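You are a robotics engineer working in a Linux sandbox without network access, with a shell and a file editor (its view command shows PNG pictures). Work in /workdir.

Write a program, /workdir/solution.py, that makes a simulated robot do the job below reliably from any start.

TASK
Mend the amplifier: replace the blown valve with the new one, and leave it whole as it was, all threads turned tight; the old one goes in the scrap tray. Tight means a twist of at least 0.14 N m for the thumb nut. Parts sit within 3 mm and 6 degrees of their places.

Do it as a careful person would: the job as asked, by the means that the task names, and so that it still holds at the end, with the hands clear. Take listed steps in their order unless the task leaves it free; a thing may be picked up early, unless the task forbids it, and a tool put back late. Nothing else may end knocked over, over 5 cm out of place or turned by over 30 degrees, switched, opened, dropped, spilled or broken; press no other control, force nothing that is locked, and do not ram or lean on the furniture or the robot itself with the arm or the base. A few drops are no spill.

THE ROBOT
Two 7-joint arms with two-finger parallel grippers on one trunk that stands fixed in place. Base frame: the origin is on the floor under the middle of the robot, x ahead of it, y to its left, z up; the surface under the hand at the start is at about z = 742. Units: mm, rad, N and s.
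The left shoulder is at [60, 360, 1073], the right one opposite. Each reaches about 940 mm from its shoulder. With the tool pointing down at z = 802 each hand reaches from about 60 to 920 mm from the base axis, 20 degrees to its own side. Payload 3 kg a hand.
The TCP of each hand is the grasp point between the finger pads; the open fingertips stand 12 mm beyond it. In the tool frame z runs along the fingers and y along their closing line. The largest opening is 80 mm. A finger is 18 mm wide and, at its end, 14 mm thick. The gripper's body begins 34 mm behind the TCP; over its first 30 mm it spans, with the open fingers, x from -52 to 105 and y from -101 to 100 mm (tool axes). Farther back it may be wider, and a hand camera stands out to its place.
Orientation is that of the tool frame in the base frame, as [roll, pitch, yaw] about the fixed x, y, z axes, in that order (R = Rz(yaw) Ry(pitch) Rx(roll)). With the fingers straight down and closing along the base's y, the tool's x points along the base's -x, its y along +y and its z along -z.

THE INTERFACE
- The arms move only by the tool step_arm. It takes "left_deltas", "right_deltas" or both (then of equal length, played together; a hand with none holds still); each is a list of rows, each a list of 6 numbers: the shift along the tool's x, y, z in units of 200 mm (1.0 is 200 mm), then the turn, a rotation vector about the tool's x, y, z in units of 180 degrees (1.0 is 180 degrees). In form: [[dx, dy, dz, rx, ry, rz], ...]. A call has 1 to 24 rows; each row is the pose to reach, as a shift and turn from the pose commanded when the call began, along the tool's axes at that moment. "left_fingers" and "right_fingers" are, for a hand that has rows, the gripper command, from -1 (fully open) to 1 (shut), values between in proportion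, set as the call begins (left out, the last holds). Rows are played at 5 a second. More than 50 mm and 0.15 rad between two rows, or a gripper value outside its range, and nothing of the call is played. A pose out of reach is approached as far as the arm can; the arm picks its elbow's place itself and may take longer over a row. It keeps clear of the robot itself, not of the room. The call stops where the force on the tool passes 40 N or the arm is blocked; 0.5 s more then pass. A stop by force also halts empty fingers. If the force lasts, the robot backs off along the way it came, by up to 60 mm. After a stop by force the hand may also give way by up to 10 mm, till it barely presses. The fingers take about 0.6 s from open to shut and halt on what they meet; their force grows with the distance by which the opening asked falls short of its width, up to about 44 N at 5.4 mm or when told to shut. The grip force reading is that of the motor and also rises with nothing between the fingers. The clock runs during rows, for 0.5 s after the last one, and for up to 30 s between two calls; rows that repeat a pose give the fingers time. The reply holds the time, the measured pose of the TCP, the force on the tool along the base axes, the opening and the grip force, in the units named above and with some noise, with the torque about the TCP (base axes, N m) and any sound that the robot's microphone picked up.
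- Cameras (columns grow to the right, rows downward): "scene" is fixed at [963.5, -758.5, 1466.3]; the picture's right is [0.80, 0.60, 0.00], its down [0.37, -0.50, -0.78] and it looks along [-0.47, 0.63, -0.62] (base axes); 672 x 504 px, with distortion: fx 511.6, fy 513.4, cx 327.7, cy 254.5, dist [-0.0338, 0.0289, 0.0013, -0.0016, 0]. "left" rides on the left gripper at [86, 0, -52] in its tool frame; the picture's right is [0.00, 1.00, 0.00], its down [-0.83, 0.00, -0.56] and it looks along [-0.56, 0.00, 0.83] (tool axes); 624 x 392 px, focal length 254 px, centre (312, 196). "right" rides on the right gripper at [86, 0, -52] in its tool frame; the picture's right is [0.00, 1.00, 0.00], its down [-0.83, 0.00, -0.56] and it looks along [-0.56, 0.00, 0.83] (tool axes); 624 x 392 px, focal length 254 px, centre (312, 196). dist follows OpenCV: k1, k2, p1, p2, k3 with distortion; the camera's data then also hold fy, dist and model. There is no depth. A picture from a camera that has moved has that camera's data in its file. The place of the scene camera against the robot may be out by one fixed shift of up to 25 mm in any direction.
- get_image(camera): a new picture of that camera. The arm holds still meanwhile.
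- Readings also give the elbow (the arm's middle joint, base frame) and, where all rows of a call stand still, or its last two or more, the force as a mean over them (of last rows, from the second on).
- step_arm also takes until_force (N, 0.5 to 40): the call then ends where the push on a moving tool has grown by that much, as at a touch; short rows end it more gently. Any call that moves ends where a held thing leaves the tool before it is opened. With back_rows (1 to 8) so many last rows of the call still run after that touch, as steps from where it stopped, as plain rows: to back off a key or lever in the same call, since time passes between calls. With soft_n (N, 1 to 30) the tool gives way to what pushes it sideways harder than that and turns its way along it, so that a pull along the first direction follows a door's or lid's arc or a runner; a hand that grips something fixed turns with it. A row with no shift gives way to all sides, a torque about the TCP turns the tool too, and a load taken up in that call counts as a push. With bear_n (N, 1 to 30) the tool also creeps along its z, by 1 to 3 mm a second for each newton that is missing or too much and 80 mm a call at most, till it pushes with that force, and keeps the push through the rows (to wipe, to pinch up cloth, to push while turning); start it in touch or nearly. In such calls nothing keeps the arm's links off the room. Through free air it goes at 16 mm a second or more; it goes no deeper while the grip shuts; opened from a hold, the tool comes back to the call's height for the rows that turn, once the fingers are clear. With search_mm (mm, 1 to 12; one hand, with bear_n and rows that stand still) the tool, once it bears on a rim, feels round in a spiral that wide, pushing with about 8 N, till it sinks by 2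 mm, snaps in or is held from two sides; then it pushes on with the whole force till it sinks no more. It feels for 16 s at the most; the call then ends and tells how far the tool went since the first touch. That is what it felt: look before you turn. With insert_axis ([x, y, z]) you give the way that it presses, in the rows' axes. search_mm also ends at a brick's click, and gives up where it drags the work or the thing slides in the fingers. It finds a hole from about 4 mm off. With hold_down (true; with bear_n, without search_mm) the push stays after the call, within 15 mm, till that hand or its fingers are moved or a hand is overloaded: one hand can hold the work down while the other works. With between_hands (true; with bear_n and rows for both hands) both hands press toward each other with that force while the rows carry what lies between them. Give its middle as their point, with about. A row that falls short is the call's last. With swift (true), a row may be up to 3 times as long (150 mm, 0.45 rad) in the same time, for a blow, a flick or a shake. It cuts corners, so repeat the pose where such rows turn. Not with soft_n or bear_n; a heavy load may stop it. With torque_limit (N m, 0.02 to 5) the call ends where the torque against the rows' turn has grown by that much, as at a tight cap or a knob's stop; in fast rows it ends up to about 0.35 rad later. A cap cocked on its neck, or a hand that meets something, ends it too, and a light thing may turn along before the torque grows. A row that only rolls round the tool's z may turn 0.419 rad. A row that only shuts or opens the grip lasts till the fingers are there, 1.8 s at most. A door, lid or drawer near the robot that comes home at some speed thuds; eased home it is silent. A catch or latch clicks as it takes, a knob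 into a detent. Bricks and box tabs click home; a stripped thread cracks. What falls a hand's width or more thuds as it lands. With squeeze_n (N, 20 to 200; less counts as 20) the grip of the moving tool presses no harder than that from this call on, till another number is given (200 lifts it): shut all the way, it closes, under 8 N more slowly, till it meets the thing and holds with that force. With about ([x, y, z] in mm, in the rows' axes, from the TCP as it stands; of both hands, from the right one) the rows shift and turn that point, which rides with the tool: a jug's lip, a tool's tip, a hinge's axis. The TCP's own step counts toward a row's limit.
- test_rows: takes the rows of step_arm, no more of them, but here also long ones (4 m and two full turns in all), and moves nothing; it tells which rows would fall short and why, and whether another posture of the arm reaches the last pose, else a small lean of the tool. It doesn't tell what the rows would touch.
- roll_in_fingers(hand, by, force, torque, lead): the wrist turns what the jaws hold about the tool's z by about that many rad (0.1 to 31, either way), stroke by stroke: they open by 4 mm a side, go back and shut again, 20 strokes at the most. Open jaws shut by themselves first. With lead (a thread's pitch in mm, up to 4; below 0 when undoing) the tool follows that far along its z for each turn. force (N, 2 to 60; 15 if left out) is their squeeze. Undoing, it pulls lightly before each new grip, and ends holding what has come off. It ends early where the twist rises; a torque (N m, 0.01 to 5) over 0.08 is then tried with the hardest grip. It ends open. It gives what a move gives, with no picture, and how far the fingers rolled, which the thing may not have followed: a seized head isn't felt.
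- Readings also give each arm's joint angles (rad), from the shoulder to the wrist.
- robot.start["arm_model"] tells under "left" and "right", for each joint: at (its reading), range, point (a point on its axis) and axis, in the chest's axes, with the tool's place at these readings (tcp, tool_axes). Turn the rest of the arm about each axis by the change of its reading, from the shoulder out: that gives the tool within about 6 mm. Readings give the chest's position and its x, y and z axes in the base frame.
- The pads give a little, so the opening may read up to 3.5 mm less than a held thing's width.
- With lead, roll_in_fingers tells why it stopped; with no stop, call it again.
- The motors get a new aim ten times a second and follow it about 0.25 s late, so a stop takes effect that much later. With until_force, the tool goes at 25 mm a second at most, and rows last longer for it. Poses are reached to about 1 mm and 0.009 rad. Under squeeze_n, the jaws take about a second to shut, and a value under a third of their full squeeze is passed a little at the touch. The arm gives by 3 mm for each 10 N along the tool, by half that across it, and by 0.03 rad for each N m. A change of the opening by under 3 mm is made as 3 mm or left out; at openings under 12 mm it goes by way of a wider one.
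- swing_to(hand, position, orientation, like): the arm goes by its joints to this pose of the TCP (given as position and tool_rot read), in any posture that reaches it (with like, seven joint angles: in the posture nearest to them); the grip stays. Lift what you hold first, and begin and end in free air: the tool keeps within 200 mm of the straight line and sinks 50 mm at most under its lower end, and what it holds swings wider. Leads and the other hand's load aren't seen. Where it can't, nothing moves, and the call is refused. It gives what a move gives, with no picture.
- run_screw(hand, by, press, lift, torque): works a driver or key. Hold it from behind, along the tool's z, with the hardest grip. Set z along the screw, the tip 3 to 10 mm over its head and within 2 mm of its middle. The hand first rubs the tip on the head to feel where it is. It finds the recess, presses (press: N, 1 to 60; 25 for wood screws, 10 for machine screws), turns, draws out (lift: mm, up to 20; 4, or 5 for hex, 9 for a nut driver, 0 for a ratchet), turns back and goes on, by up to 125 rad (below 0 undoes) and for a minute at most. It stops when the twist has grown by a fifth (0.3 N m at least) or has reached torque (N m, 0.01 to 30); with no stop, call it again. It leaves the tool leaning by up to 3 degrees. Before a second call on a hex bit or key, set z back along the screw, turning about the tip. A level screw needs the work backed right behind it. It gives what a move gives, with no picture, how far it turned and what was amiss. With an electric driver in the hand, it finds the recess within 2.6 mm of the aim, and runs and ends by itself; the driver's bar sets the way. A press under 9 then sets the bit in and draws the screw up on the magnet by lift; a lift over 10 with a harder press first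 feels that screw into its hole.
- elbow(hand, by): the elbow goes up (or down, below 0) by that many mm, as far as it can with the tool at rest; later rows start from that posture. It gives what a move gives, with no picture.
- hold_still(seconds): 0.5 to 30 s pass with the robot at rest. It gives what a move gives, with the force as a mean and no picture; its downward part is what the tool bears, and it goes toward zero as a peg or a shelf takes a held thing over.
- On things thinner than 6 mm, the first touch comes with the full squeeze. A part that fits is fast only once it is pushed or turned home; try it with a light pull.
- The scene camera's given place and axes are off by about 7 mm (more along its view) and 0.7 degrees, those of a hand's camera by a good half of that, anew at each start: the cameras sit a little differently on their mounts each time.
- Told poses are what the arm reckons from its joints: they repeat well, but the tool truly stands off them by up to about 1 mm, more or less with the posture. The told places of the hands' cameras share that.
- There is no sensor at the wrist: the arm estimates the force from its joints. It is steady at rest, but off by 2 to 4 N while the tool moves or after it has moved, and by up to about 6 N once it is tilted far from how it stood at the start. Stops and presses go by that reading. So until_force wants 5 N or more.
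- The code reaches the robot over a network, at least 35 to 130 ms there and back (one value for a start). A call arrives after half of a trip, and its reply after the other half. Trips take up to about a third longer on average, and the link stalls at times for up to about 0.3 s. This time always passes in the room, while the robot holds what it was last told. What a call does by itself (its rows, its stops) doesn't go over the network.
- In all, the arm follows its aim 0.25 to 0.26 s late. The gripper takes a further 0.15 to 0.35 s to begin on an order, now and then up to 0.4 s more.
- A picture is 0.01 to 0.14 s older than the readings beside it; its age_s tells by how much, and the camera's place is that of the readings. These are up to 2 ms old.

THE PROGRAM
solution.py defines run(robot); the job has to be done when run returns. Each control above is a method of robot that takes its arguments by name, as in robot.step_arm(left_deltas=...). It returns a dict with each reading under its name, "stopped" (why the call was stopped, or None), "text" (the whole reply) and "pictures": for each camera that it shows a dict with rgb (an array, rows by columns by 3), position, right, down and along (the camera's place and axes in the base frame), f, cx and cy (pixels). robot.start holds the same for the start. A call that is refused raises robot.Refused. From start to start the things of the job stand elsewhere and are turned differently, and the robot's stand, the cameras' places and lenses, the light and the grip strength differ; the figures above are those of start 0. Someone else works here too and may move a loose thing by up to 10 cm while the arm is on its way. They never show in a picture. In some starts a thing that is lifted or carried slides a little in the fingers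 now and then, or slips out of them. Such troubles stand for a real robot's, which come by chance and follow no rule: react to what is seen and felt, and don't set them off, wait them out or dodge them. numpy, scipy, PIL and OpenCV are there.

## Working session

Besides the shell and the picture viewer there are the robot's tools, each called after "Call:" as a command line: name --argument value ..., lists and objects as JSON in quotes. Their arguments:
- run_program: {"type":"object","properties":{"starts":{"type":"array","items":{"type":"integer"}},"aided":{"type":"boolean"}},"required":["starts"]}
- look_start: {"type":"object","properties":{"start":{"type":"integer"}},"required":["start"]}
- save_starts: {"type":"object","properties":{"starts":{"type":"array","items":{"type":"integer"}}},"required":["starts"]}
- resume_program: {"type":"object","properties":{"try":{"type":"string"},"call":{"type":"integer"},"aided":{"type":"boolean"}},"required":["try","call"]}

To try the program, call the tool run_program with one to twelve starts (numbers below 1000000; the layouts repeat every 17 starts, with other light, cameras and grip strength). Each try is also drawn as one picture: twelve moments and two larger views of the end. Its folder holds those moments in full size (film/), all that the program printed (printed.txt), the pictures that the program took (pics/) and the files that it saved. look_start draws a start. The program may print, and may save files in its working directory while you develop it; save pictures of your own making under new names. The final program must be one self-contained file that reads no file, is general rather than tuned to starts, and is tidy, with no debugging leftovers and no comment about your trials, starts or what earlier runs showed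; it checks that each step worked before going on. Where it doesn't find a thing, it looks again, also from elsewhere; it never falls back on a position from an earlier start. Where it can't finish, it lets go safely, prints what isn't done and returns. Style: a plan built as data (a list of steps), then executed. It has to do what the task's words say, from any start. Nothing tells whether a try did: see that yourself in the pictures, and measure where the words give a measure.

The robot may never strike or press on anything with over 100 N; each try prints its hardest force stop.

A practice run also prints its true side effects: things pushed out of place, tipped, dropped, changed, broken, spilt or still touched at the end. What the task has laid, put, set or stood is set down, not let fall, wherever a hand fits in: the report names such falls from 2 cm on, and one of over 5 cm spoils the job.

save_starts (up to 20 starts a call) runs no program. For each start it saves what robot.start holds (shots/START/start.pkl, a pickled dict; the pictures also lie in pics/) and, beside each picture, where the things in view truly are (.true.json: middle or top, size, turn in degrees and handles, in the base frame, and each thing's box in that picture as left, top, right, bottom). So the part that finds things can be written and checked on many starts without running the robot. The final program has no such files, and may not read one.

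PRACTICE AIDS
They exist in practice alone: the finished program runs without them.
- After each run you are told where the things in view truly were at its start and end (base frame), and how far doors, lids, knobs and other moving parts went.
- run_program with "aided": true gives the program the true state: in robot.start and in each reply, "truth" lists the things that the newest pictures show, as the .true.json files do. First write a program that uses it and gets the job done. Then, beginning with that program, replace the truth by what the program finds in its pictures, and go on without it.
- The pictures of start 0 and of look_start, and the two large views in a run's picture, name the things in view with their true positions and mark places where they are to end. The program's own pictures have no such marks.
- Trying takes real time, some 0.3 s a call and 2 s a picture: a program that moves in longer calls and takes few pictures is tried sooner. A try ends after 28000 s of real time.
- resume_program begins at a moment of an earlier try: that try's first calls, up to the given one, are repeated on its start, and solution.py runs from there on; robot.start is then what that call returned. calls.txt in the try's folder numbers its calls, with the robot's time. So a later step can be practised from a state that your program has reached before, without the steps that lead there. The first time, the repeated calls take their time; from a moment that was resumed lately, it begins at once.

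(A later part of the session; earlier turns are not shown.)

```bash
cd /workdir && cat src/d_grips.py src/e_work.py
```

```text
# ---------------------------------------------------------------------------------------------------- grips

GENTLE, FIRM, HARDEST = 25, 30, 200
LEANS = np.radians([-42, 30])  # how far the hand can lean either way with its fingertips on the bench
PITCH, THREAD, TIGHT = 1.0, 6.0, 0.15
DRAG = 35.0  # how far a thumb nut is drawn out of a corner
STROKES = np.radians([(0, 75), (8, 60), (12, 50), (16, 45), (20, 40), (24, 35)])  # lean, half of the stroke


class Grip(namedtuple("Grip", "middle axis width")):
    """How a part lies in the fingers: its middle and the way to its top, in the tool frame."""

    def crosswise(self):
        return abs(self.axis[2]) < 0.7

    def end(self):
        """1 if the fingers are nearer to the part's top, -1 if to its foot."""
        return -np.sign(self.middle @ self.axis)

    def passable(self):
        """Whether the other end of a valve or of the cage stands out straight, for the other hand to take."""
        return abs(self.axis[2]) > 0.99 or (abs(self.axis[0]) > 0.99 and self.middle[0] < -15)

    def lean(self):
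        """The lean of the hand at which the part is upright."""
        return math.atan2(-self.axis[0], -self.axis[2])

    def place(self, point, axes):
        axis = axes @ self.axis
        if abs(axis[2]) < 0.7:
            return Place(point + axes @ self.middle, bearing(axis), LYING)
        return Place(point + axes @ self.middle, bearing(axes[:, 1]))


def rod_width(kind, along):
    return CAGE_WIDTH if kind is CAGE else 2 * (BASE_RADIUS if along < 0 else GLASS_RADIUS)


def end_grip(kind, end=1, crosswise=False):
    """The usual grip on the top (1) or the foot (-1) of a valve or of the cage."""
    if crosswise:
        return Grip(2 * Z - 19 * X, end * X, rod_width(kind, end))
    return Grip((37 if kind is CAGE else 27) * Z, -end * Z, rod_width(kind, end))


def nut_grip(lean):
    """The grip that has the grooves of the pads on the nut's axis, and the fingertips just above its foot."""
    axis = Z @ down(0.0, lean)
    return Grip(7 * Z - 2 * axis, axis, NUT_WIDTH)


def span(width):
    """The most that a part may measure between the fingers: a nut that is taken by its faces may lie askew."""
    return max(width, NUT_WIDTH)


def nut_holds(place, lean):
    """Ways to take a nut, as (point, axes, width, cost). A nut that has fallen over is righted by leaning the hand."""
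    leans = [lean, *LEANS, *np.radians([-60, -30, -15, 0, 15, 45, 60])]
    for more, lean, roll in itertools.product(np.radians(range(0, 360, 15)), leans, (0, -0.17, 0.17)):
        axes = down(place.yaw + more, lean) @ turn(X * roll)
        axis, point = place.axis() @ axes, place.point - 7 * axes[:, 2]
        if abs(axis[1]) > 0.2:
            yield point, axes, NUT_HEIGHT, 16 + 10 * abs(axis[1] * axis[0]) + 60 * abs(roll)
        else:
            upright = Grip(None, axis, NUT_WIDTH).lean()
            left_over = abs(upright - np.clip(upright, *LEANS))
            yield point + 2 * place.axis(), axes, NUT_WIDTH, 10 * left_over + 150 * abs(roll)


def nut_presses(place, way):
    """Ways to set the shut fingers on a nut so that they keep to one side of it, as (point, axes, cost)."""
    for more, lean, edge in itertools.product(range(0, 360, 90), (-40, -20, -10, 0, 10, 20), (-4, 0, 4, 7)):
        axes = down(bearing(way) + math.radians(more), math.radians(lean))
        tips = fingertips(0) @ axes.T
        point = place.point - tips.mean(0) * FLAT + way * (edge + np.ptp(tips @ way) / 2)
        over = tips[place.apart(point + tips) < NUT_WIDTH / 2]
        if axes[:, 2] @ way > -0.01:  # fingertips that slope against the way slide off
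            yield point + Z * (half_sizes(NUT, place.tilt)[2] - over[:, 2].min()), axes, edge / 2 + abs(lean) / 10


def rod_holds(kind, place):
    """Ways to take a valve or the cage, as (point, axes, width, cost): from the top if it stands, else crosswise."""
    axis = place.axis()
    if place.tilt == UPRIGHT:
        grip = end_grip(kind)
        for more, cost in ((-90, 0), (90, 20)) if kind is CAGE else ((more, 0) for more in range(0, 360, 15)):
            yield place.point + Z * grip.middle[2], down(place.yaw + math.radians(more)), grip.width, cost
        return
    options = ([-30], [1], [0]) if kind is CAGE else ([-28, -24, -19, -12, 8, 19, 24, 29], [1, -1], [0, -0.45, 0.45])
    for along, facing, lean, roll in itertools.product(*options, np.radians(range(-24, 25, 6))):
        ahead = -np.sign(along) * facing * axis
        axes = turn(axis * roll) @ down(bearing(ahead), math.asin(ahead[2]) + lean)
        yield (place.point + axis * along - 2 * axes[:, 2], axes, rod_width(kind, along),
               abs(abs(along) - 19) / 10 + 5 * abs(lean) + 6 * abs(roll))


def fingertips(opening):
    """Points on the ends of the open fingers, in the tool frame."""
    return np.array([[x, side * (opening / 2 + y), z] for x in (-9, 0, 9) for y, z in ((1, 12), (7, 12), (14, 12))
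                     for side in (1, -1)])


def rest_pose(kind, grip, spot):
    """The pose, at the yaw of spot, in which the part or the fingertips touch the surface at spot."""
    lying = kind is not NUT and grip.crosswise()
    axes = down(spot.yaw, np.clip(wrap(2 * grip.lean() - math.pi) / 2 if lying else grip.lean(), *LEANS))
    point = spot.point + Z * half_sizes(kind, LYING if lying else UPRIGHT)[2] - axes @ grip.middle
    return level(point, max(point[2], spot.point[2] - (fingertips(0) @ axes[2]).min())), axes


class Thread:
    """The strokes that turn the nut on one post. The hand leans where the post is too far away to stand over it."""

    def __init__(self, arm, top):
        self.arm, self.top, self.yaw = arm, top, arm.azimuth(top)
        for self.lean, self.half in STROKES:
            if all(arm.reaches(*self.pose(side * self.half, NUT_TOP + 20 - top[2])) for side in (1, -1)):
                return
        raise Trouble("a thumb nut is out of reach")

    def pose(self, angle, above=0.0):
        axes = down(self.yaw + angle, self.lean)
        return self.top + Z * (above - NUT_HEIGHT / 2) - axes @ nut_grip(self.lean).middle, axes

    def sweep(self, way, rise=0.0, **options):
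        """Swing the hand to an end of the stroke; way is 1 for anticlockwise. Gives whether a twist stopped it."""
        start = wrap(self.arm.yaw() - self.yaw)
        swing = way * self.half - start
        shares = np.linspace(0, 1, math.ceil(abs(swing) / (0.14 if self.lean or options else 0.33)) + 1)
        stopped = self.arm.play([self.pose(start + swing * t, rise * t) for t in shares], **options)
        self.top = self.top + Z * rise
        return stopped

    def shut(self, force):
        if not self.arm.shut(NUT_WIDTH, force):
            raise Trouble("the fingers missed the thumb nut")
        self.centre()

    def centre(self):
        """Follow the nut where it pulls the hand aside, so that the strokes do not shove the amplifier."""
        pulled, across = self.arm.measured()[0] - self.arm.point, self.arm.axes[:, 1]
        self.top = self.top + 0.4 * across * (pulled @ across)

    def stroke(self, way):
        """One stroke with the nut in the fingers, following the pitch. Gives its angle."""
        top = np.clip(self.top[2] + way * PITCH * self.half / math.pi, NUT_TOP, NUT_TOP + 2 * THREAD)
        self.sweep(way, top - self.top[2])
        self.centre()
        return 2 * self.half

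    def go_back(self, way):
        """Let go of the nut and get ready for the next stroke."""
        self.arm.open(34)
        self.sweep(-way)

    def is_free(self):
        """Pull lightly: a nut that is off its thread comes along."""
        arm, aim, before = self.arm, self.arm.point, self.arm.measured()[0][2]
        arm.play([(level(aim, before + 3.5), arm.axes)] * 2)
        free = arm.measured()[0][2] - before > 0.8
        if not free:
            arm.move(aim)
        return free
# ---------------------------------------------------------------------------------------------------- loose parts

class Part:
    """A loose thing. place is where its middle was last seen, left or lost; fitted, its blocks on the amplifier."""

    def __init__(self, kind, state=LOST, fitted=()):
        self.kind, self.state, self.fitted = kind, state, fitted
        self.place = None

    def block(self):
        half = half_sizes(self.kind, self.place.tilt)
        return Block(self.place(Z * half[2]), self.place.yaw, half[:2])


class Nut(Part):
    """The thumb nut of one post; turns is how far it is from tight."""

    def __init__(self, post):
        super().__init__(NUT, FITTED, [(post + Z * NUT_TOP, NUT.half[:2])])
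        self.post, self.turns = post, 0.0


# A way to get at a part: with a grip, or with the shut fingers, to draw it by a shift.
Hold = namedtuple("Hold", "cost arm point axes grip shift")


class Workplace:
    """What is known of the bench, and the ways to find, take, hand over and put down any loose part on it."""

    def __init__(self, robot):
        self.left, self.right = Arm(robot, "left"), Arm(robot, "right")
        self.arm = None  # the arm that works at the amplifier
        self.bench = self.amp = None
        self.parts = []
        self.bad_holds, self.bad_spots = [], []

    def partner(self, arm):
        return self.right if arm is self.left else self.left

    def holder(self):
        return next((arm for arm in (self.left, self.right) if arm.held), None)

    def use(self, arm):
        """Make room for arm, and have it point down."""
        self.partner(arm).withdraw()
        if not arm.points_down():
            arm.move(*self.meeting_pose(arm, end_grip(NEW_VALVE)))
            arm.move(level(MEETING + Y * arm.side * 100, 1080), down(0.0))
        elif arm.elbow_aside() > 1.2:
            arm.withdraw()
        return arm

    # -- room

    def blocks(self):
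        """All that is known to stand on the bench, the amplifier's chassis first."""
        fitted = [block for part in self.parts if part.state == FITTED for block in part.fitted]
        return self.amp.blocks(AMP_BLOCKS + fitted) + [part.block() for part in self.parts if part.state == RESTING]

    def floor(self, points, margin=0.0):
        """The height of the bench, or of what stands on it. With a margin, the overhanging controls count too."""
        blocks = self.blocks() + self.amp.blocks(CONTROLS if margin else [])
        tops = [np.where(block.depth(points) > -margin, block.point[2], 0) for block in blocks]
        return np.max(tops + [self.bench.height(points)], 0)

    def is_clear(self, points, margin):
        return np.all((points[..., 2] > self.floor(points, margin)) & self.bench.before_leaflets(points))

    def doubts(self, points, views):
        """How many of the points the views do not show to be in free air."""
        return np.sum(~self.bench.empty(points, views) & (self.floor(points) == self.bench.height(points)))

    # -- finding a part

    def arm_for(self, point):
        return min((self.left, self.right), key=lambda arm: norm(point - arm.shoulder) - 80 * (arm is self.arm))

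    def view_of(self, point, aside, heights, arm=None):
        """A picture of point from the first of these heights at which the hand has room."""
        arm = self.use(arm or self.arm_for(point))
        axes = down(arm.azimuth(point) + aside)
        for z in (z for z in heights if z > point[2] + 60):
            stand = level(point + axes[:, 0] * (0.6 * (z + 52 - point[2]) - 86), z)
            stand = arm.drawn_in(np.maximum(stand, [280, -800, 0]), axes)
            if self.is_clear(np.r_[arm.outline(stand, axes), stand + fingertips(40) @ axes.T] - 20 * Z, 20):
                break
        arm.travel(stand, axes)
        return arm.look()

    def sightings(self, view, kind):
        """Places in a view where such a part may be, with their scores."""
        view, cell, blocks, controls = copy.deepcopy(view), 3.0, self.blocks(), self.amp.blocks(CONTROLS)
        look_alikes = {"steel": blocks + controls, "brass": blocks[1:], "burnt": []}
        for look_alike in look_alikes.get(kind.material, blocks[1:] + controls):
            view.blank(kind.material, look_alike.corners(4))
        height = half_sizes(kind, kind.stances[0][0])[2]
        points = grid(level(view.point + view.axes[:, 2] * 250, MAT + height), 480, cell)
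        seen = view.shows(kind.material, points) * self.bench.before_leaflets(points)
        seen *= (points[..., 0] > 270) & (np.abs(points[..., 1]) < 830)
        found = []
        for peak in peaks(seen.astype(np.float32), min(kind.room * 0.6, 40) / cell, 8):
            ray = np.array([view.slide(points[peak], z) for z in np.arange(NUT_TOP + height, TABLE, -2)])
            point = ray[np.argmax(ray[:, 2] <= self.floor(ray) + height)]
            found.append(fit_part([view], kind, point, self.floor(point)))
        return [(place, score) for place, score in found if score > 0.45]

    def guesses(self, part, arm):
        """Where a lost part may be: round its last place, and then on any spot that was bare at first."""
        last = level((part.place or self.bench.mat).point, TABLE)
        views = [self.view_of(last, aside, [1080], arm) for aside in (0.0, -1.2, 1.2)]
        found = [(place, score + 0.25 * self.bench.was_bare(place))
                 for view in views for place, score in self.sightings(view, part.kind)]
        yield from (place for place, _ in sorted(found, key=lambda fit: -fit[1])[:6])
        further = np.array([[x, y, TABLE] for x in (430, 680) for y in range(-600, 601, 300)])
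        for point in further[np.argsort(norm(further - last))]:
            found = self.sightings(self.view_of(point, 0.0, [1080], arm), part.kind)
            yield from (place for place, score in found if score > 0.6 and self.bench.was_bare(place))

    def examine(self, part, guess, raised, arm=None, kind=None):
        """Look at a place from three sides. If the part is there, note how it rests and give the views."""
        kind, floor = kind or part.kind, self.floor(guess.point)
        top = level(guess.point, floor + 2 * half_sizes(kind, guess.tilt)[2])
        views = [self.view_of(top, aside, [880, 930, CLEAR, 1060], arm) for aside in (-1.2, 0.0, 1.2)]
        place, score = fit_loose(views, kind, top, floor, raised)
        if score < (0.8 if kind is NUT and not self.bench.was_bare(place) else 0.7):
            return None
        if kind is CAGE and place.tilt == UPRIGHT:  # of its two like ends, keep to the one that was known
            place = Place(place.point, part.place.yaw + wrap(2 * (place.yaw - part.place.yaw)) / 2)
        elif kind not in (NUT, CAGE) and place.tilt == LYING:
            place = self.bench.lay(place)
        part.place = place
        return views

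    def find(self, part, arm=None):
        """Find a part, where it was left or else anywhere on the bench. Gives close views of it."""
        left_there, part.state, tried = part.state == RESTING, LOST, []
        views = self.examine(part, part.place, [0], arm) if left_there else None
        guesses = self.guesses(part, arm)
        while not views:
            guess = next((guess for guess in guesses if all(guess.apart(point) > 15 for point in tried)), None)
            if guess is None:
                raise OutOfReach(f"I cannot find the {part.kind.name}")
            tried.append(guess.point)
            views = self.examine(part, guess, [0] if self.bench.was_bare(guess) else [0, 4, 8, 14, 22], arm)
        return views

    # -- taking a part

    def arms_for(self, point, axes, tips, views):
        """The arms that can take a pose without meeting anything known, each with what speaks against it."""
        yaw = bearing(axes[:, 1]) - math.pi / 2
        cost = sum(8 * math.exp(-norm(point - bad.point) / 20 - norm(axes - bad.axes).max()) for bad in self.bad_holds)
        for arm in (self.left, self.right):
            outline = np.r_[tips, arm.outline(point, axes)]
            if (arm.reaches(point, axes) and arm.roll_room(point, yaw) > 0.1
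                    and self.is_clear(np.r_[outline, outline - 25 * axes[:, 2]], 2)):
                strain = norm(point - arm.shoulder) / 400 + 0.3 * abs(wrap(yaw - arm.azimuth(point)))
                yield arm, cost + strain + 0.5 * self.doubts(outline[len(tips):], views + self.bench.views)

    def failures(self, place, gripping):
        """How many grips, or how many drags, have come to nothing at this place."""
        return sum(bool(bad.grip) == gripping and place.apart(bad.point) < 25 for bad in self.bad_holds)

    def grips(self, part, holds, views, suits):
        """The holds for which the fingers have room beside the part, if need be a little higher up."""
        place = part.place
        support = place.point[2] - half_sizes(part.kind, place.tilt)[2]
        for point, axes, width, cost in holds:
            tips = point + fingertips(span(width) + 16) @ axes.T
            lift = max(0.0, (np.maximum(self.floor(tips, 2), support) + 1.5 - tips[:, 2]).max())
            if lift > min(place.point[2] - support + 1, 12):
                continue
            point, tips = point + Z * lift, tips + Z * lift
            grip = Grip((place.point - point) @ axes, place.axis() @ axes, width)
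            cost += 0.3 * lift + 10 * self.failures(place, True)
            for arm, more in self.arms_for(point, axes, tips, views):
                more += 4 * math.sqrt(max(self.doubts(tips - back * axes[:, 2], views) for back in (5, 12, 19)))
                yield Hold(cost + more + 8 * (not suits(arm, grip)), arm, point, axes, grip, None)

    def drags(self, place, views, least):
        """The ways to draw a nut from its place towards open, level ground. They cost at least so much."""
        support = place.point[2] - half_sizes(NUT, place.tilt)[2]
        for way in map(heading, np.radians(range(0, 360, 15))):
            ground = grid(level(place.point + DRAG * way, support + 5), 20, 5.0, bearing(way))
            step = self.floor(ground, 2) - support
            if np.any(step < -12):
                continue
            crowded = np.sum((step > 1) | ~self.bench.before_leaflets(ground)) + self.doubts(ground, views)
            for point, axes, cost in nut_presses(place, way):
                tips = point + fingertips(0) @ axes.T
                for arm, more in self.arms_for(point, axes, tips, views):
                    if self.is_clear(np.r_[tips, arm.outline(point, axes)] + DRAG * way, 2):
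                        more += crowded / 4 + self.doubts(tips + 10 * Z, views)
                        yield Hold(least + cost + more, arm, point, axes, None, DRAG * way)

    def pick(self, part, holds, views, suits):
        """Take the part up by the hold that suits best. A nut that lies badly for that is drawn aside instead."""
        rated = list(self.grips(part, holds, views, suits))
        worth_a_drag = 20 + 6 * part.place.tilt + 10 * self.failures(part.place, False)
        if part.kind is NUT and all(hold.cost > worth_a_drag for hold in rated):
            rated += self.drags(part.place, views, worth_a_drag)
        rated.sort(key=lambda hold: hold.cost)
        hold = next((hold for hold in rated[:40] if self.use(hold.arm).can_take(hold.point, hold.axes)), None)
        if hold is None:
            raise OutOfReach(f"the hand has no room beside the {part.kind.name}")
        self.bad_holds.append(hold)
        if hold.grip:
            self.grasp(hold.arm, part, hold.point, hold.axes, hold.grip)
            self.bad_holds.pop()
        else:
            self.drag(hold.arm, part, hold.point, hold.axes, hold.shift)
        hold.arm.rise(hold.point[2] + 30, 6.0)

    def approach(self, arm, part, point, axes):
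        """Come down by feel, at last along the fingers."""
        near = point - 25 * axes[:, 2]
        arm.travel(arm.drawn_in(level(near, max(near[2] + 20, TALLEST + 20)), axes, 1.0), axes)
        if not arm.feel(near - arm.point):
            arm.settle(near)
            arm.feel(25 * axes[:, 2])
        if norm(arm.measured()[0] - point) > 5:
            raise Trouble(f"the fingers met something on their way to the {part.kind.name}")

    def grasp(self, arm, part, point, axes, grip):
        arm.open(span(grip.width) + 16)
        self.approach(arm, part, point, axes)
        arm.take(part, grip)

    def drag(self, arm, part, point, axes, shift):
        arm.shut(0, GENTLE)
        self.approach(arm, part, point + 6 * Z, axes)
        arm.lower(point[2])
        arm.shift(-Z * 2.5)
        arm.feel(shift, [20.0])
        part.state, part.place = RESTING, Place(part.place.point + 0.6 * shift)

    def fetch(self, part, take_up, suits):
        """Get the part into a grip that suits. Where it lies badly for that, move it to a spot with more room first."""
        for tried in range(8):
            if not self.holder():
                take_up()
            if suits(self.holder(), self.holder().grip):
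                return
            self.put_aside(nearer=60.0 if tried else 0.0)
        raise Trouble(f"I cannot get a good grip on the {part.kind.name}")

    # -- putting a part down

    def has_room(self, arm, spot, doubts):
        """Whether the hand and the part have room where the part rests on spot, but for so many doubtful points."""
        kind, grip = arm.held.kind, arm.grip
        point, axes = rest_pose(kind, grip, spot)
        place = grip.place(point, axes)
        x, y, z = half_sizes(kind, place.tilt)
        outline = np.r_[arm.outline(point, axes), point + (fingertips(span(grip.width) + 16) - 5 * Z) @ axes.T,
                        place(list(itertools.product((-x - 8, x + 8), (-y - 8, 0, y + 8), [z / 2])))]
        return (arm.roll_room(point, spot.yaw) > 0.25 and arm.reaches(point, axes) and self.is_clear(outline, 10)
                and self.doubts(outline, self.bench.views) <= doubts)

    def parking(self, arm, near):
        """A bare spot for what arm holds, near this place and away from the other parts; its yaw is the hand's."""
        kind, points, amplifier = arm.held.kind, self.bench.points[::3, ::3], self.amp.blocks(AMP_BLOCKS + CONTROLS)
        even, bare = (room[::3, ::3] - kind.room for room in self.bench.room())
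        bare = np.min([bare] + [-block.depth(points) - kind.room for block in amplifier], 0)
        cost = near.apart(points) + 8 * np.maximum(15 - even, 0) + 4 * np.maximum(40 - bare, 0)
        slack = max(kind.room - CAGE.room, 0)  # a valve is slender, and has_room checks its very outline
        usable = (even >= -slack) & (bare >= 12 - slack) & arm.covers(points)
        usable &= (points[..., 0] > 300) & (points[..., 0] < LEAFLETS - 30)
        cost += 1000 * (kind in (NUT, CAGE)) * ~self.arm.covers(points)
        for spot in self.bad_spots:
            usable &= spot.apart(points) > 2 * kind.room
        for other in self.parts:
            if other.state == RESTING:
                gap, kinds = other.place.apart(points) - kind.room - other.kind.room, (kind, other.kind)
                wanted = 230 if CAGE in kinds and NUT not in kinds else 50  # the cage stands in the hand's way
                usable &= gap > 20
                cost += 3 * np.maximum(wanted - gap, 0) + 10 * np.maximum(wanted / 2 - gap, 0)
        asides = [0, 30, 60, 90, 120, 150] if kind in (NUT, CAGE) else [90]  # a valve is left with both ends free
        points = points[usable][np.argsort(cost[usable])]
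        for doubts, point, aside, side in itertools.product((0, 3, 10), points, asides, (-1, 1)):
            spot = Place(level(point, self.bench.height(point)), arm.azimuth(point) + side * math.radians(aside))
            if self.has_room(arm, spot, doubts):
                return spot
        raise Trouble(f"I see no bare spot for the {kind.name}")

    def set_down(self, arm, spot, high=CLEAR):
        point, axes = rest_pose(arm.held.kind, arm.grip, spot)
        arm.travel(point + Z * 32, axes, high)
        if arm.lower(point[2]) > 9:
            self.bad_spots.append(spot)
            raise Trouble(f"the {arm.held.kind.name} met something before it was down")
        arm.release(RESTING)
        arm.rise(point[2] + 60)

    def put_aside(self, high=CLEAR, nearer=0.0):
        """Put what is held on a bare spot nearby, or so much nearer to the robot: the cage standing, a valve lying."""
        arm = self.holder()
        if arm.held.kind is not NUT and arm.grip.crosswise() == (arm.held.kind is CAGE):
            arm = self.hand_over(not arm.grip.crosswise())
        self.set_down(self.use(arm), self.parking(arm, Place(arm.point - X * nearer)), high)

    # -- handing a part over

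    def meeting_pose(self, arm, grip, roll=0.0, back=0.0):
        """The pose that has the part at the meeting place, its free end towards the other arm; or back mm short."""
        if grip.crosswise():
            axes = down(-arm.side * math.pi / 2)
        else:
            axes = np.array([-X, -Z * arm.side, -Y * arm.side]).T @ turn(Z * roll)
        return MEETING - axes @ (grip.middle + Z * back), axes

    def come_to_meeting(self, arm, grip, roll=0.0, back=0.0):
        point, axes = self.meeting_pose(arm, grip, roll, back)
        aside = level(MEETING + Y * arm.side * 220, max(point[2], 1060))
        straight = self.meeting_pose(arm, end_grip(NEW_VALVE))[1]
        if arm.points_down() and not (grip.crosswise() and norm((arm.point - point) * FLAT) < 10):
            arm.travel(aside, axes if grip.crosswise() else down(0.0))
            arm.move(aside, axes if grip.crosswise() else straight)
        elif grip.crosswise() and not arm.points_down():
            for turned in (straight, down(0.0), axes):
                arm.move(aside, turned)
        if grip.crosswise():
            arm.move(level(point, aside[2]))
        arm.settle(point, axes, 40.0)

    def hand_over(self, crosswise=False, giver_roll=0.0, taker_roll=0.0):
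        """The other hand takes the free end of the valve or of the cage. Gives that arm."""
        giver = self.holder()
        part, taker = giver.held, self.partner(giver)
        grip = end_grip(part.kind, -giver.grip.end(), crosswise)
        self.come_to_meeting(giver, giver.grip, giver_roll)
        taker.open(min(grip.width + 24, 62))
        self.come_to_meeting(taker, grip, taker_roll, 70.0)
        giver.rest()
        if taker.feel(70 * taker.axes[:, 2]):
            raise Trouble(f"the fingers met the {part.kind.name} on their way round it")
        taker.take(part, grip)
        giver.release(HELD, 18)
        giver.shift(-70 * giver.axes[:, 2], 20.0)
        return taker

    def bring_to(self, arm, crosswise):
        """Hand the valve over till arm has it this way. Both hands have room only if one of them holds it end on."""
        while not (arm.held and arm.grip.crosswise() == crosswise):
            self.hand_over(crosswise and not arm.held and not self.holder().grip.crosswise())
```

```bash
cd /workdir && cat src/f_job.py
```

```text
# ---------------------------------------------------------------------------------------------------- the job

NEAR, FAR = 0, 1
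ALL_TURNS = THREAD / PITCH * math.tau
NUT_TRIES = [(0, 0), (0, 0), (2, 0), (-2, 0), (0, 2), (0, -2)]
SOCKET_TRIES = [(0, 0), (2.5, 0), (-2.5, 0), (0, 2), (0, -2), (5, 0), (-5, 0)]
CAGE_TRIES = sorted(itertools.product((0, 1.5, -1.5, 3, -3), (0, 1.5, -1.5), (0, 0.02, -0.02)),
                    key=lambda shift: math.hypot(shift[0], abs(shift[1]) + POST * abs(shift[2])))[:21]


class Job(Workplace):
    """The steps of the repair. Each of them can be taken again after a trouble."""

    def __init__(self, robot):
        super().__init__(robot)
        self.cage, self.tray = Part(CAGE, FITTED, CAGE_BLOCKS), Part(TRAY)
        self.old, self.new = Part(OLD_VALVE, FITTED, VALVE_BLOCKS), Part(NEW_VALVE, LOST, VALVE_BLOCKS)
        self.nuts = self.landmarks = None
        self.cage_home = None  # the hand's first pose on the cage, in the amplifier's frame
        self.key_error = 0.0

    # -- the bench and the amplifier

    def survey(self):
        views = []
        for arm, spots in ((self.right, [(400, -400), (400, -600)]), (self.left, [(380, 470), (450, 100), (640, 130)])):
            for x, y in spots:
                arm.move(np.array([x, y, 1100.0]), down(0.0), 45.0)
                view = arm.look()
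                arm.gain = arm.gain * view.balance()
                views.append(View(view.data, arm.fix, arm.gain))
        self.amp = find_amp(views[-1]) or self.search_amp(self.left)
        self.bench = Bench(views, self.amp.blocks(AMP_BLOCKS)[0])
        ends = [self.amp(X * side * POST) for side in (1, -1)]
        self.arm = min((self.left, self.right), key=lambda arm: max(norm((end - arm.shoulder) * FLAT) for end in ends))
        posts = sorted((X * POST, -X * POST), key=lambda post: norm(self.amp(post) - self.arm.shoulder))
        self.nuts = [Nut(post) for post in posts]
        self.parts = [self.cage, self.tray, self.old, self.new, *self.nuts]
        for part in (self.tray, self.new):
            found = [(place, score) for view in views[:2] for place, score in self.sightings(view, part.kind)
                     if score > 0.6 and self.bench.mat.depth(place.point) > -30]
            if found:
                part.state, part.place = RESTING, best(found)[0]

    def search_amp(self, arm):
        for x, y in ((670, 100), (640, 280), (640, -80), (500, 100)):
            arm.travel(np.array([x, y * arm.side, 1060.0]), down(0.0))
            amp = find_amp(arm.look())
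            if amp:
                return amp
        raise Trouble("I cannot find the amplifier")

    def look_at_amp(self):
        """A picture from above the socket with the camera at the front."""
        arm, axes = self.use(self.arm), down(self.amp.yaw + math.pi / 2)
        arm.travel(arm.drawn_in(self.amp(Z * CLEAR), axes), axes)
        return arm.look()

    def measure_amp(self):
        """Measure the amplifier's place and that of the hand's camera together."""
        arm = self.arm
        arm.open(80)
        first = self.look_at_amp()
        self.amp = find_amp(first) or self.search_amp(arm)
        sightings = []
        for aside in (0.0, -0.7, 0.7):
            axes = down(self.amp.yaw + math.pi / 2 + aside)
            arm.move(arm.drawn_in(self.amp(Z * 940) + axes[:, 0] * 35, axes), axes)
            view = arm.look()
            sightings.append((view.data, amp_sightings(view, self.amp)))
        if sum(len(pairs) for _, pairs in sightings) < 22:
            raise Trouble("I cannot make out the cage")
        self.amp, fix, misfit = fit_amp(sightings, self.amp, arm.fix)
        if misfit > 1.5:
            raise Trouble("the pictures of the amplifier do not agree")
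        arm.fix = fix
        self.landmarks = Landmarks(self.look_at_amp(), self.amp)
        before = self.landmarks.follow(View(first.data, fix, arm.gain), self.amp)
        if before is None or norm(before.point - self.amp.point) > 2.5:
            raise Trouble("the amplifier moved while I measured it")

    def track_amp(self):
        """Find out where the amplifier stands now: it creeps while it is worked on, and somebody may move it."""
        for _ in range(4):
            view = self.look_at_amp()
            amp = self.landmarks.follow(view, self.amp)
            near = amp is not None and norm(amp.point - self.amp.point) < 4
            self.amp = amp or find_amp(view) or self.search_amp(self.arm)
            if near:
                return view
        raise Trouble("I have lost sight of the amplifier")

    # -- the thumb nuts

    def thread(self, nut):
        """The thread of the nut's post, with the nut at the height that its turns so far give it."""
        return Thread(self.arm, self.amp(nut.post + Z * (NUT_TOP + THREAD * min(nut.turns / ALL_TURNS, 1))))

    def gate(self, nut):
        """The point before its post by which a nut comes and goes, so that it is not carried over the amplifier."""
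        return self.amp(nut.post + [0, -100, NUT_CLEAR])

    def nut_on_post(self, nut):
        """Track the amplifier. Gives the top of the nut if it shows upright on its post."""
        view = self.track_amp()
        top, score = fit_nut(view, self.thread(nut).top, 12)
        return top if score > 0.85 and top.tilt == UPRIGHT else None

    def reach_nut(self, nut, way):
        """Bring the open fingers round the nut on its post, ready for a stroke."""
        arm = self.arm
        arm.open(34)
        seen, thread = self.nut_on_post(nut), self.thread(nut)
        arm.travel(*thread.pose(-way * thread.half, 25))
        arm.settle(arm.point)
        if arm.feel(-Z * 25):
            raise Trouble("the fingers met something beside the thumb nut")
        if not seen and not arm.shut(NUT_WIDTH, GENTLE):
            nut.state, nut.place, nut.turns = LOST, Place(thread.top), ALL_TURNS
            raise Trouble("the thumb nut is not on its post")
        return thread

    def unscrew_nut(self, index):
        nut = self.nuts[index]
        if nut.state != FITTED:
            return
        thread = self.reach_nut(nut, 1)
        while nut.turns < 2 * ALL_TURNS:
            thread.shut(HARDEST if nut.turns < math.pi else GENTLE)
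            nut.turns += thread.stroke(1)
            if nut.turns > 0.65 * ALL_TURNS and thread.is_free():
                self.arm.hold(nut, nut_grip(thread.lean))
                nut.turns = ALL_TURNS
                return
            thread.go_back(1)
        raise Trouble("the thumb nut does not come off")

    def suits_nut(self, nut):
        wanted = nut_grip(self.thread(nut).lean)
        return lambda arm, grip: arm is self.arm and norm(grip.axis - wanted.axis) < 0.01

    def take_nut(self, nut):
        """Take up a loose nut, from the bench or, if it has fallen back there, from its post."""
        top = self.nut_on_post(nut) if nut.state == LOST else None
        if top:
            thread = self.thread(nut)
            thread.top = thread.top if top.apart(thread.top) < 5 else top.point
            self.grasp(self.arm, nut, *thread.pose(0.0), nut_grip(thread.lean))
            self.arm.shift(Z * 4)
            return
        for _ in range(4):
            views = self.find(nut)
            self.pick(nut, nut_holds(nut.place, self.thread(nut).lean), views, self.suits_nut(nut))
            if self.holder():
                return
        raise OutOfReach("I cannot draw the thumb nut into the open")

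    def at_post(self, nut):
        return self.arm.held is nut and Place(self.amp(nut.post)).apart(self.arm.point) < 20

    def park_nut(self, index):
        nut = self.nuts[index]
        if nut.state == RESTING:
            return
        if not self.holder():
            self.take_nut(nut)
        if self.at_post(nut):
            self.arm.shift(Z * 5)
            self.arm.move(self.gate(nut), pace=25.0)
        self.put_aside(NUT_CLEAR)

    def park_nut_if_in_reach(self, index):
        try:
            self.park_nut(index)
        except OutOfReach as trouble:
            print(f"The fallen thumb nut has to wait till the amplifier is open: {trouble}.")

    def start_nut(self, index):
        """Set the nut on its post and turn it till a light pull no longer lifts it."""
        arm, nut = self.arm, self.nuts[index]
        self.track_amp()
        self.fetch(nut, lambda: self.take_nut(nut), self.suits_nut(nut))
        for x, y in NUT_TRIES:
            thread = self.thread(nut)
            thread.top = thread.top + [x, y, 0]
            point, axes = thread.pose(thread.half, 8)
            arm.travel(level(point, NUT_CLEAR) if self.at_post(nut) else self.gate(nut), axes, NUT_CLEAR)
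            arm.settle(point, pace=20.0)
            above = arm.lower(point[2] - 8)
            if abs(above) < 5:
                thread.top = thread.top + Z * (above - 1.2)
                turned = thread.stroke(-1)
                if not thread.is_free():
                    nut.turns = ALL_TURNS - turned
                    arm.release(FITTED, 12)
                    arm.rise(arm.point[2] + 25)
                    return
            arm.rise(NUT_CLEAR)
        self.park_nut(index)
        raise Trouble("the thumb nut does not take the thread")

    def tighten_nut(self, index):
        """Run the nut down. It is tight when it has stood the twist three times running, with the hardest grip."""
        nut, firm = self.nuts[index], 0
        if nut.state != FITTED:
            self.start_nut(index)
        thread = self.reach_nut(nut, -1)
        while nut.turns > 2 * thread.half:
            thread.shut(GENTLE)
            nut.turns -= thread.stroke(-1)
            thread.go_back(-1)
        for _ in range(15):
            thread.shut(HARDEST)
            firm = firm + 1 if thread.sweep(-1, torque_limit=TIGHT) else 0
            thread.stroke(-1)
            thread.go_back(-1)
            if firm == 3:
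                nut.turns = 0.0
                self.arm.rise(self.arm.point[2] + 25)
                return
        raise Trouble("the thumb nut does not get tight")

    # -- the cage

    def cage_in_hand(self):
        view, (point, _) = self.arm.look(), self.arm.measured()
        return fit_held_cage(view, Place(point + Z * (CAGE_HEIGHT / 2 - end_grip(CAGE).middle[2]), self.arm.yaw()))

    def suits_cage(self, arm, grip):
        return arm is self.arm and not grip.crosswise() and arm.points_down()

    def along_strap(self):
        """The better of the two yaws of the hand that have its camera over the cage's strap."""
        return max((self.amp.yaw, self.amp.yaw + math.pi), key=lambda yaw: self.arm.roll_room(self.amp.point, yaw))

    def stands_on_amp(self):
        view = self.track_amp()
        return self.cage.state == FITTED or find_dots(view, Place(self.amp(Z * CAGE_TOP), self.amp.yaw), 16)[1] > 0.6

    def take_cage(self):
        arm, grip = self.arm, end_grip(CAGE)
        if self.cage.state == RESTING or not self.stands_on_amp():
            views = self.find(self.cage)
            self.pick(self.cage, rod_holds(CAGE, self.cage.place), views, self.suits_cage)
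            return
        point, yaw = self.amp(Z * (CAGE_TOP - CAGE_HEIGHT / 2 + grip.middle[2])), self.along_strap()
        self.grasp(arm, self.cage, point, down(yaw), grip)
        if self.cage_home is None:
            above, _ = self.cage_in_hand()
            self.cage_home = Place(self.amp.local(arm.measured()[0] + Z * above), yaw - self.amp.yaw)
        arm.rise(point[2] + 15, 4.0)
        arm.rise(CLEAR)

    def park_cage(self):
        if not self.holder():
            self.take_cage()
        self.put_aside()

    def refit_cage(self):
        """Bring the cage back to the very pose that it was taken from, allowing for how it now lies in the fingers."""
        arm = self.arm
        self.track_amp()
        self.fetch(self.cage, self.take_cage, self.suits_cage)
        home = Place(self.amp(self.cage_home.point), self.amp.yaw + self.cage_home.yaw)
        arm.travel(arm.drawn_in(level(home.point, CLEAR), down(home.yaw)), down(home.yaw))
        slid, turned = self.cage_in_hand()
        arm.settle(arm.drawn_in(home(Z * (90 - slid)), arm.axes, 1.0), down(home.yaw - turned), 10.0)
        for up in (60, 18):
            if arm.feel(arm.drawn_in(home(Z * (up - slid)), arm.axes, 1.0) - arm.point):
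                raise Trouble("the cage caught on the valve")
        for along, across, more in CAGE_TRIES:
            arm.settle(home([along, across, 16 - slid]), down(home.yaw - turned + more), 8.0)
            arm.lower(home.point[2] - slid)
            slid, turned = self.cage_in_hand()
            if arm.measured()[0][2] + slid < home.point[2] + 2.5:
                arm.release(FITTED, 20)
                arm.rise(arm.point[2] + 40)
                return
            arm.shift(Z * 6)
        raise Trouble("the cage's strap does not go over the posts")

    # -- the valves

    def take_valve(self, valve, suits):
        """Pull a valve from the socket, or take it up from wherever it stands or lies."""
        arm, grip, views = self.arm, end_grip(valve.kind), None
        if valve.state == FITTED:
            self.track_amp()
            point = self.amp(Z * (SEATED + VALVE_LENGTH / 2 + grip.middle[2]))
            self.grasp(arm, valve, point, down(self.amp.yaw + math.pi / 2), grip)
            arm.rise(point[2] + 30, 3.0)
            arm.move(self.amp([0, -95, point[2] + 60]), pace=25.0)
            return
        if valve.state == LOST and valve.place and self.amp.apart(valve.place.point) < 40:
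            views = self.examine(valve, self.amp, [1.5, 7, 13], arm, valve.kind._replace(stances=[(UPRIGHT, 0)]))
        views = views or self.find(valve)
        self.pick(valve, rod_holds(valve.kind, valve.place), views, suits)

    def find_tray(self, arm=None):
        views = self.find(self.tray, arm)
        self.tray.state = RESTING
        return views

    def is_scrapped(self):
        """Look whether the blown valve, which no hand holds, lies in the scrap tray."""
        self.old.state = LOST
        views, tray = self.find_tray(), self.tray.place
        if np.median([view.shows("on_red", grid(tray.point, (52, 34), 3.0, tray.yaw)).mean() for view in views]) > 0.12:
            self.old.state, self.old.place = RESTING, Place(tray.point + 7 * Z, tray.yaw, LYING)
        return self.old.state == RESTING

    def scrap_valve(self):
        def suits(_, grip):
            return grip.passable()

        if self.old.state in (RESTING, LOST) and self.is_scrapped():
            return
        self.fetch(self.old, lambda: self.take_valve(self.old, suits), suits)
        arm = self.right
        self.bring_to(arm, crosswise=True)
        self.find_tray(arm)
        tray = self.tray.place
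        floor = level(tray.point, self.bench.height(grid(tray.point, 30, 30, tray.yaw)).max() + 3)

        def room(spot):
            point, axes = rest_pose(OLD_VALVE, arm.grip, spot)
            return min(arm.roll_room(point, spot.yaw), 0.5) + 0.3 * self.is_clear(arm.outline(point, axes), 10)

        self.set_down(arm, max((Place(floor, tray.yaw + more) for more in (0, math.pi)), key=room))
        if not self.is_scrapped():
            raise Trouble("the blown valve does not lie in the scrap tray")

    def stripe_in(self, view):
        """The stripe of the valve in the amplifier's hand, with its roll from the camera's side; or None."""
        point, axes = self.arm.measured()
        stripe = Stripe(view, point + axes[:, 2] * (self.arm.grip.middle[2] + VALVE_LENGTH / 2), -axes[:, 2])
        stripe.roll = bearing(stripe.direction @ axes)
        return stripe if stripe.score > 0.45 else None

    def find_stripe(self):
        """Look for the stripe with the holding hand's camera, and else with the other's while the valve is rolled."""
        arm, other = self.arm, self.partner(self.arm)
        stripe = self.stripe_in(arm.look())
        if stripe:
            return stripe
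        self.come_to_meeting(arm, arm.grip)
        other.open(80)
        self.come_to_meeting(other, end_grip(NEW_VALVE, -1), back=70.0)
        other.shift(60 * other.axes[:, 2], 20.0)
        for roll in (2.1, -2.1, 1.05, -1.05, 0.0):
            arm.move(*self.meeting_pose(arm, arm.grip, roll))
            arm.rest()
            stripe = self.stripe_in(other.look())
            if stripe:
                other.shift(-60 * other.axes[:, 2], 20.0)
                return stripe
        raise Trouble("I cannot find the stripe on the new valve")

    def key_valve(self):
        """Take the valve afresh, with the other hand's help, till it sits right and its stripe faces the camera."""
        arm = self.arm
        for _ in range(3):
            stripe = self.find_stripe()
            if abs(stripe.along) > 5:
                arm.grip = arm.grip._replace(middle=arm.grip.middle - Z * stripe.along)
            if abs(stripe.roll) < 0.45 and abs(arm.grip.middle[2] - end_grip(NEW_VALVE).middle[2]) < 5:
                return
            self.hand_over(giver_roll=-stripe.roll / 2)
            self.hand_over(taker_roll=stripe.roll / 2)
        raise Trouble("I cannot turn the new valve to its key")

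    def plug_valve(self):
        arm = self.arm
        stripe = self.stripe_in(self.track_amp())
        if stripe is None:
            raise Trouble("I cannot find the stripe on the new valve")
        axes = down(self.amp.yaw + math.pi / 2 + stripe.roll - self.key_error)
        point = self.amp(Z * (SEATED + VALVE_LENGTH / 2 + arm.grip.middle[2])) - axes @ (stripe.offset @ arm.axes)
        inward = -heading(arm.azimuth(point))
        for x, y in SOCKET_TRIES:
            arm.settle(point + axes @ [x, y, 0] + Z * 24, axes)
            arm.feel(-Z * 30, [7.0])
            arm.feel(inward * 3 - Z * 30, [22.0])
            if arm.heard("snap"):
                arm.settle(level(point, arm.measured()[0][2]))
                arm.release(FITTED)
                return
            arm.shift(Z * 12)
        raise Trouble("the new valve does not go into the socket")

    def straighten_valve(self):
        """The socket lets the valve lean. Nudge it upright from four sides, without a grip that could drag it along."""
        arm, grip = self.arm, end_grip(NEW_VALVE)
        point = self.amp(Z * (SEATED + VALVE_LENGTH / 2 + grip.middle[2]))
        arm.open(grip.width + 16)
        for yaw in (self.along_strap(), self.amp.yaw + math.pi / 2):
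            arm.settle(point, down(yaw))
            arm.open(grip.width + 1.5)
            arm.open(grip.width + 16)
        arm.rise(point[2] + 40)

    def fit_valve(self):
        def suits(arm, grip):
            return grip.passable() and (arm is self.arm) == (grip.end() > 0)

        self.fetch(self.new, lambda: self.take_valve(self.new, suits), suits)
        self.bring_to(self.arm, crosswise=False)
        self.key_valve()
        self.plug_valve()
        self.straighten_valve()
        stripe = Stripe(self.arm.look(), self.amp(Z * SEATED), Z)
        off_key = wrap(bearing(stripe.direction) - self.amp.yaw + math.pi / 2)
        if stripe.score > 0.45 and (abs(off_key) > 0.08 or stripe.along > 6):
            self.key_error += np.clip(off_key / 2, -0.07, 0.07)
            raise Trouble("the new valve does not sit true in the socket")

    # -- getting clear

    def back_off(self):
        for arm in sorted((self.left, self.right), key=lambda arm: bool(arm.held)):
            arm.back_off()

    def clear_hands(self):
        if self.holder():
            self.put_aside()
        for arm in (self.left, self.right):
            arm.withdraw()


Step = namedtuple("Step", "name action arguments", defaults=[()])
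PLAN = [
    Step("look over the bench", Job.survey),
    Step("measure the amplifier", Job.measure_amp),
    Step("unscrew the far thumb nut", Job.unscrew_nut, [FAR]),
    Step("put the far thumb nut aside", Job.park_nut_if_in_reach, [FAR]),
    Step("unscrew the near thumb nut", Job.unscrew_nut, [NEAR]),
    Step("put the near thumb nut aside", Job.park_nut_if_in_reach, [NEAR]),
    Step("put the cage aside", Job.park_cage),
    Step("lay the blown valve in the scrap tray", Job.scrap_valve),
    Step("gather the far thumb nut, if it fell", Job.park_nut, [FAR]),
    Step("gather the near thumb nut, if it fell", Job.park_nut, [NEAR]),
    Step("fit the new valve", Job.fit_valve),
    Step("put the cage back", Job.refit_cage),
    Step("start the near thumb nut", Job.start_nut, [NEAR]),
    Step("screw the near thumb nut tight", Job.tighten_nut, [NEAR]),
    Step("start the far thumb nut", Job.start_nut, [FAR]),
    Step("screw the far thumb nut tight", Job.tighten_nut, [FAR]),
    Step("take the hands clear", Job.clear_hands),
]
ATTEMPTS = 6


def carry_out(step, job, refused):
    """Take a step, and after a trouble take it again. Gives whether it worked."""
    for attempt in range(ATTEMPTS):
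        try:
            if attempt:
                job.back_off()
            step.action(job, *step.arguments)
            return True
        except (Trouble, refused, ValueError, cv2.error) as trouble:
            print(f"Trouble while I tried to {step.name}: {trouble}.")
    return False


def run(robot):
    job = Job(robot)
    for done, step in enumerate(PLAN):
        if not carry_out(step, job, robot.Refused):
            for last in (Step("get clear", Job.back_off), Step("let go", Job.clear_hands)):
                carry_out(last, job, robot.Refused)
            print("Stopped. Not done: " + "; ".join(left.name for left in PLAN[done:]) + ".")
            return
    print("The amplifier is mended.")
```

```bash
cd /workdir && ls runs | tail -12 && cat dev/mk2.py && cat dev/h1.py && cat dev/th.sh && cat src/dbg.py
```

```text
039_start2
039_start4
039_start6
039_start7
039_start9
040_start7
041_start7
042_start7
043_start7
044_start2
045_start9
046_start10
# mk2.py run:start[:n-th throw, from 1] ... : build the resume harness; prints the calls to resume at
from L import *
import base64,subprocess
D=[]
for a in sys.argv[1:]:
    run,s,*n=[int(x) for x in a.split(':')]; d=rd(run,s); lines=open(d+'/log.txt').read().split('\n')
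    k=[i for i,l in enumerate(lines) if l.startswith('THROWN')][n[0]-1 if n else -1]
    nxt=next(l for l in lines[k:] if re.match(r'\d+ ',l))
    pics=[]
    for i in range(1,6):
        p,o=pic(run,s,i); pics.append((list(o['pictures'])[0],dict(p,rgb=cv2.imencode('.jpg',p['rgb'],[cv2.IMWRITE_JPEG_QUALITY,97,cv2.IMWRITE_JPEG_SAMPLING_FACTOR,cv2.IMWRITE_JPEG_SAMPLING_FACTOR_444])[1])))
    st=pickle.load(open(d+'/start.pkl','rb')); st.pop('truth',None)
    D.append(dict(name=a,clock=float(re.search(r', t ([\d.]+)\)',nxt).group(1)),start=st,fix=[pads_of(run,s,h).fix for h in ('left','right')],pics=pics,**{'from':np.array([float(x) for x in re.search(r'\[([^\]]*)\]',lines[k]).group(1).split()])}))
    print(os.path.basename(d),nxt[:60])
open('/tmp/h.py','w').write(f'DATA = pickle.loads(base64.b64decode("{base64.b64encode(pickle.dumps(D)).decode()}"))\n'+open('/workdir/dev/h2.py').read())
subprocess.run(['/workdir/mk.sh','dbg','/tmp/h.py'])
# harness: throw the far nut again and again, and get it back
ROUNDS = 9
RNG = None
def throw(job):
    global RNG
    nut = job.nuts[FAR]; arm = job.arm
    if RNG is None: RNG = np.random.default_rng(int(abs(job.amp.point.sum() * 1000)) + @SEED@)
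    if not arm.held: return
    job.use(arm)
    spot = job.parking(arm, Place(job.gate(nut)))
    p = level(spot.point + RNG.normal(0, 20, 3), 925)
    yaw = arm.azimuth(p) + RNG.uniform(-1.3, 1.3)
    arm.travel(p, down(yaw), 925)
    arm.move(p, down(yaw, RNG.uniform(0.4, 1.15)))
    way = arm.axes[:, 1] * RNG.choice([-1, 1]); d = RNG.uniform(5, 45)
    arm.move(p - way * d * 0.6)
    part = arm.leave(LOST)
    arm.play([(arm.point + way * d * t, arm.axes) for t in (1 / 3, 2 / 3, 1)], 45)
    arm.move(level(p, 960), down(yaw)); arm.rest(3); part.place = Place(p)
    job.look_at_amp(); SPY.get_image(camera='scene')
    print('THROWN from', p, [(t['centre'], t['tilt']) for t in SPY.truth.get('thumb nut', []) if t['centre'][2] != 893])
def regain(job):
    nut = job.nuts[FAR]
    job.fetch(nut, lambda: job.take_nut(nut), job.suits_nut(nut))
    print('REGAINED')
PLAN[3:] = [Step('park', Job.park_nut, [FAR]), Step('regain', regain)] + [Step('throw', throw), Step('regain', regain)] * ROUNDS
ATTEMPTS = 3
_print0 = _print
def _print(*a, **k):
    if 'file' in k: _print0(*a, **k)
    elif a[0].startswith('Stopped'): _print0('Stopped')
#!/bin/bash
# th.sh RUN : summary of a throwing-harness run
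cd /workdir; python - "$1" <<'PY'
import glob,re,sys,ast,numpy as np
for f in sorted(glob.glob(f'runs/{sys.argv[1]}_start*/log.txt')):
    out=[]
    for l in open(f):
        if l.startswith('THROWN'):
            p=np.array([float(x) for x in re.search(r'\[([^\]]*)\]',l).group(1).split()]); t=ast.literal_eval(l[l.index('] [')+2:])
            out.append(f'\n   {tuple(int(v) for v in t[0][0])} t{t[0][1]} d{np.hypot(*(np.array(t[0][0][:2])-p[:2])):.0f} ' if t else '\n   ? ')
        elif l.startswith('   !!'): out.append('!'+l.split(' |')[0].split(None,2)[2][:34]+';')
        elif '] grasp ' in l and out: out.append('g')
        elif l.startswith('Stopped'): out.append(' STOPPED')
    rows=''.join(out).split('\n')
    print(f.split('/')[1], len(rows)-1,'throws; d:',' '.join(re.search(r' d(\d+)',r).group(1) for r in rows[1:] if ' d' in r))
    for r in rows:
        if '!' in r: print(r)
PY


# ---------------------------------------------------------------- development logging only
import pickle, traceback, base64, zlib, functools
np.set_printoptions(precision=1, suppress=True, linewidth=220)
LOG = open('log.txt', 'w', buffering=1)
_print = print
def print(*a, **k):
    _print(*a, **k, file=LOG)
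    if str(a[0]).startswith(('Stopped', 'The amp', 'Trouble')): _print(str(a[0])[:120])
class Spy:
    def __init__(s, robot):
        s.r, s.start, s.Refused, s.calls, s.pics, s.truth, s.clock = robot, robot.start, robot.Refused, 0, 0, {}, 0
        s.elbow_at = -99; s.seen = set(); s.note(robot.start)
    def once(s, key):
        new = key is not None and key not in s.seen; s.seen.add(key); return new
    def note(s, o):
        for name in {t['name'] for t in o.get('truth', [])}:
            s.truth[name] = [t for t in o['truth'] if t['name'] == name and 'centre' in t]
        s.fresh = {t['name'] for t in o.get('truth', [])}
    def __getattr__(s, name):
        f = getattr(s.r, name)
        def call(**k):
            o = f(**k); s.calls += 1
            if name == 'test_rows':
                if 'every row' not in o['text']: print(f'      [{s.calls}] TEST', o['text'][:160].replace('\n', ' | '))
                return o
            s.clock = o.get('clock', s.clock)
            if name == 'elbow': print(f'      [{s.calls}] ELBOWUP', k['hand'], o[k['hand'] + '_elbow'], o[k['hand'] + '_joint angles'], o[k['hand'] + '_position'], o['text'][:200].replace('\n', ' / '))
            if name == 'swing_to': print(f'      [{s.calls}] SWING', k['hand'], o[k['hand'] + '_joint angles'], o[k['hand'] + '_position'])
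            for h in ('left', 'right'):
                q, e = o.get(h + '_joint angles'), o.get(h + '_elbow')
                if q and (abs(q[2]) > 1.2 or e[2] < 1120) and s.calls > s.elbow_at + 25:
                    s.elbow_at = s.calls; print(f'      [{s.calls}] ELBOW', h, e, q, o[h + '_position'])
            if name == 'get_image':
                s.pics += 1; s.note(o)
                pickle.dump(dict(o, pictures={c: dict(p, rgb=None) for c, p in o['pictures'].items()}), open(f'm{s.pics:03d}.pkl', 'wb'))
            for l in o['text'].split('\n'):
                if 'heard' in l: print(f'      [{s.calls}] {l}')
            if o.get('stopped') and 'as much as was asked' not in o['stopped'] and 'torque_limit' not in k: print(f'      [{s.calls}] STOP', o['stopped'][:200])
            extra = [l for l in o['text'].split('\n') if any(w in l for w in ('short', 'slid', 'slip', 'left the', 'reach'))]
            if extra and not o.get('stopped'): print(f'      [{s.calls}] NOTE', ' | '.join(extra)[:300])
            return o
        return call
def TT(name, near=None):
    ts = SPY.truth.get(name, [])
    if near is not None and ts: ts = [min(ts, key=lambda t: norm(np.array(t['centre']) - near))]
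    return [(t['centre'], t['yaw'], t['tilt']) for t in ts] if name in SPY.fresh else '-'
def fmt(v):
    if isinstance(v, Place): return f'<{v.point} {math.degrees(v.yaw):.1f}' + (f' t{math.degrees(v.tilt):.0f}>' if v.tilt else '>')
    if isinstance(v, (tuple, list)): return '(' + ', '.join(fmt(x) for x in v) + ')'
    if isinstance(v, (float, np.floating)): return f'{v:.2f}'
    if isinstance(v, Stripe): return f'<stripe sc {v.score:.2f} ang {math.degrees(v.angle):.0f} aside {v.aside:.1f} along {v.along:.1f}>'
    if isinstance(v, Arm): return v.name
    return str(v)
def watch(owner, name, say):
    f = owner[name] if isinstance(owner, dict) else getattr(owner, name)
    @functools.wraps(f)
    def g(*a, **k):
        r = f(*a, **k); t = say(r, *a, **k)
        if t: print(f'    [{SPY.calls} p{SPY.pics}] {name}: {t}')
        return r
    if isinstance(owner, dict): owner[name] = g
    else: setattr(owner, name, g)
def st(a): return f'{a.name[0]} {a.measured()[0]} d{a.measured()[0] - a.point} F{a.reading("force")} w{a.reading("grip_width")}/{a.reading("finger_force")}'
G = globals()
exec(open('/workdir/src/dbg_watch.py').read()) if False else None
#WATCH
def truth_now():
    for c in ('scene', 'left', 'right'): SPY.get_image(camera=c)
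    print('      truth', {n: [(t['centre'], t['yaw'], t['tilt']) for t in SPY.truth.get(n, [])] for n in ('thumb nut', 'valve cage', 'new valve', 'blown valve', 'scrap tray')})
_run = run
def run(robot):
    global SPY
    SPY = Spy(robot); pickle.dump({k: v for k, v in robot.start.items() if k != 'pictures'}, open('start.pkl', 'wb'))
    for i, step in enumerate(PLAN):
        def wrapped(job, *a, step=step, i=i):
            global JOB; JOB = job
            print(f'{i} {step.name} (call {SPY.calls}, pic {SPY.pics}, t {SPY.clock}) q2 {job.left.reading("joint angles")[2]} {job.right.reading("joint angles")[2]}')
            try: return step.action(job, *a)
            except Exception as e:
                print('   !!', type(e).__name__, e, '|', ' < '.join(f'{f.name}:{f.lineno}' for f in traceback.extract_tb(e.__traceback__)[::-1][:7] if f.name != 'g'))
                for arm in (job.left, job.right): print('     ', st(arm), arm.reading('joint angles'))
                truth_now()
                raise
        PLAN[i] = step._replace(action=wrapped)
    _run(SPY)
    print('END', SPY.calls, SPY.pics, SPY.clock)
```

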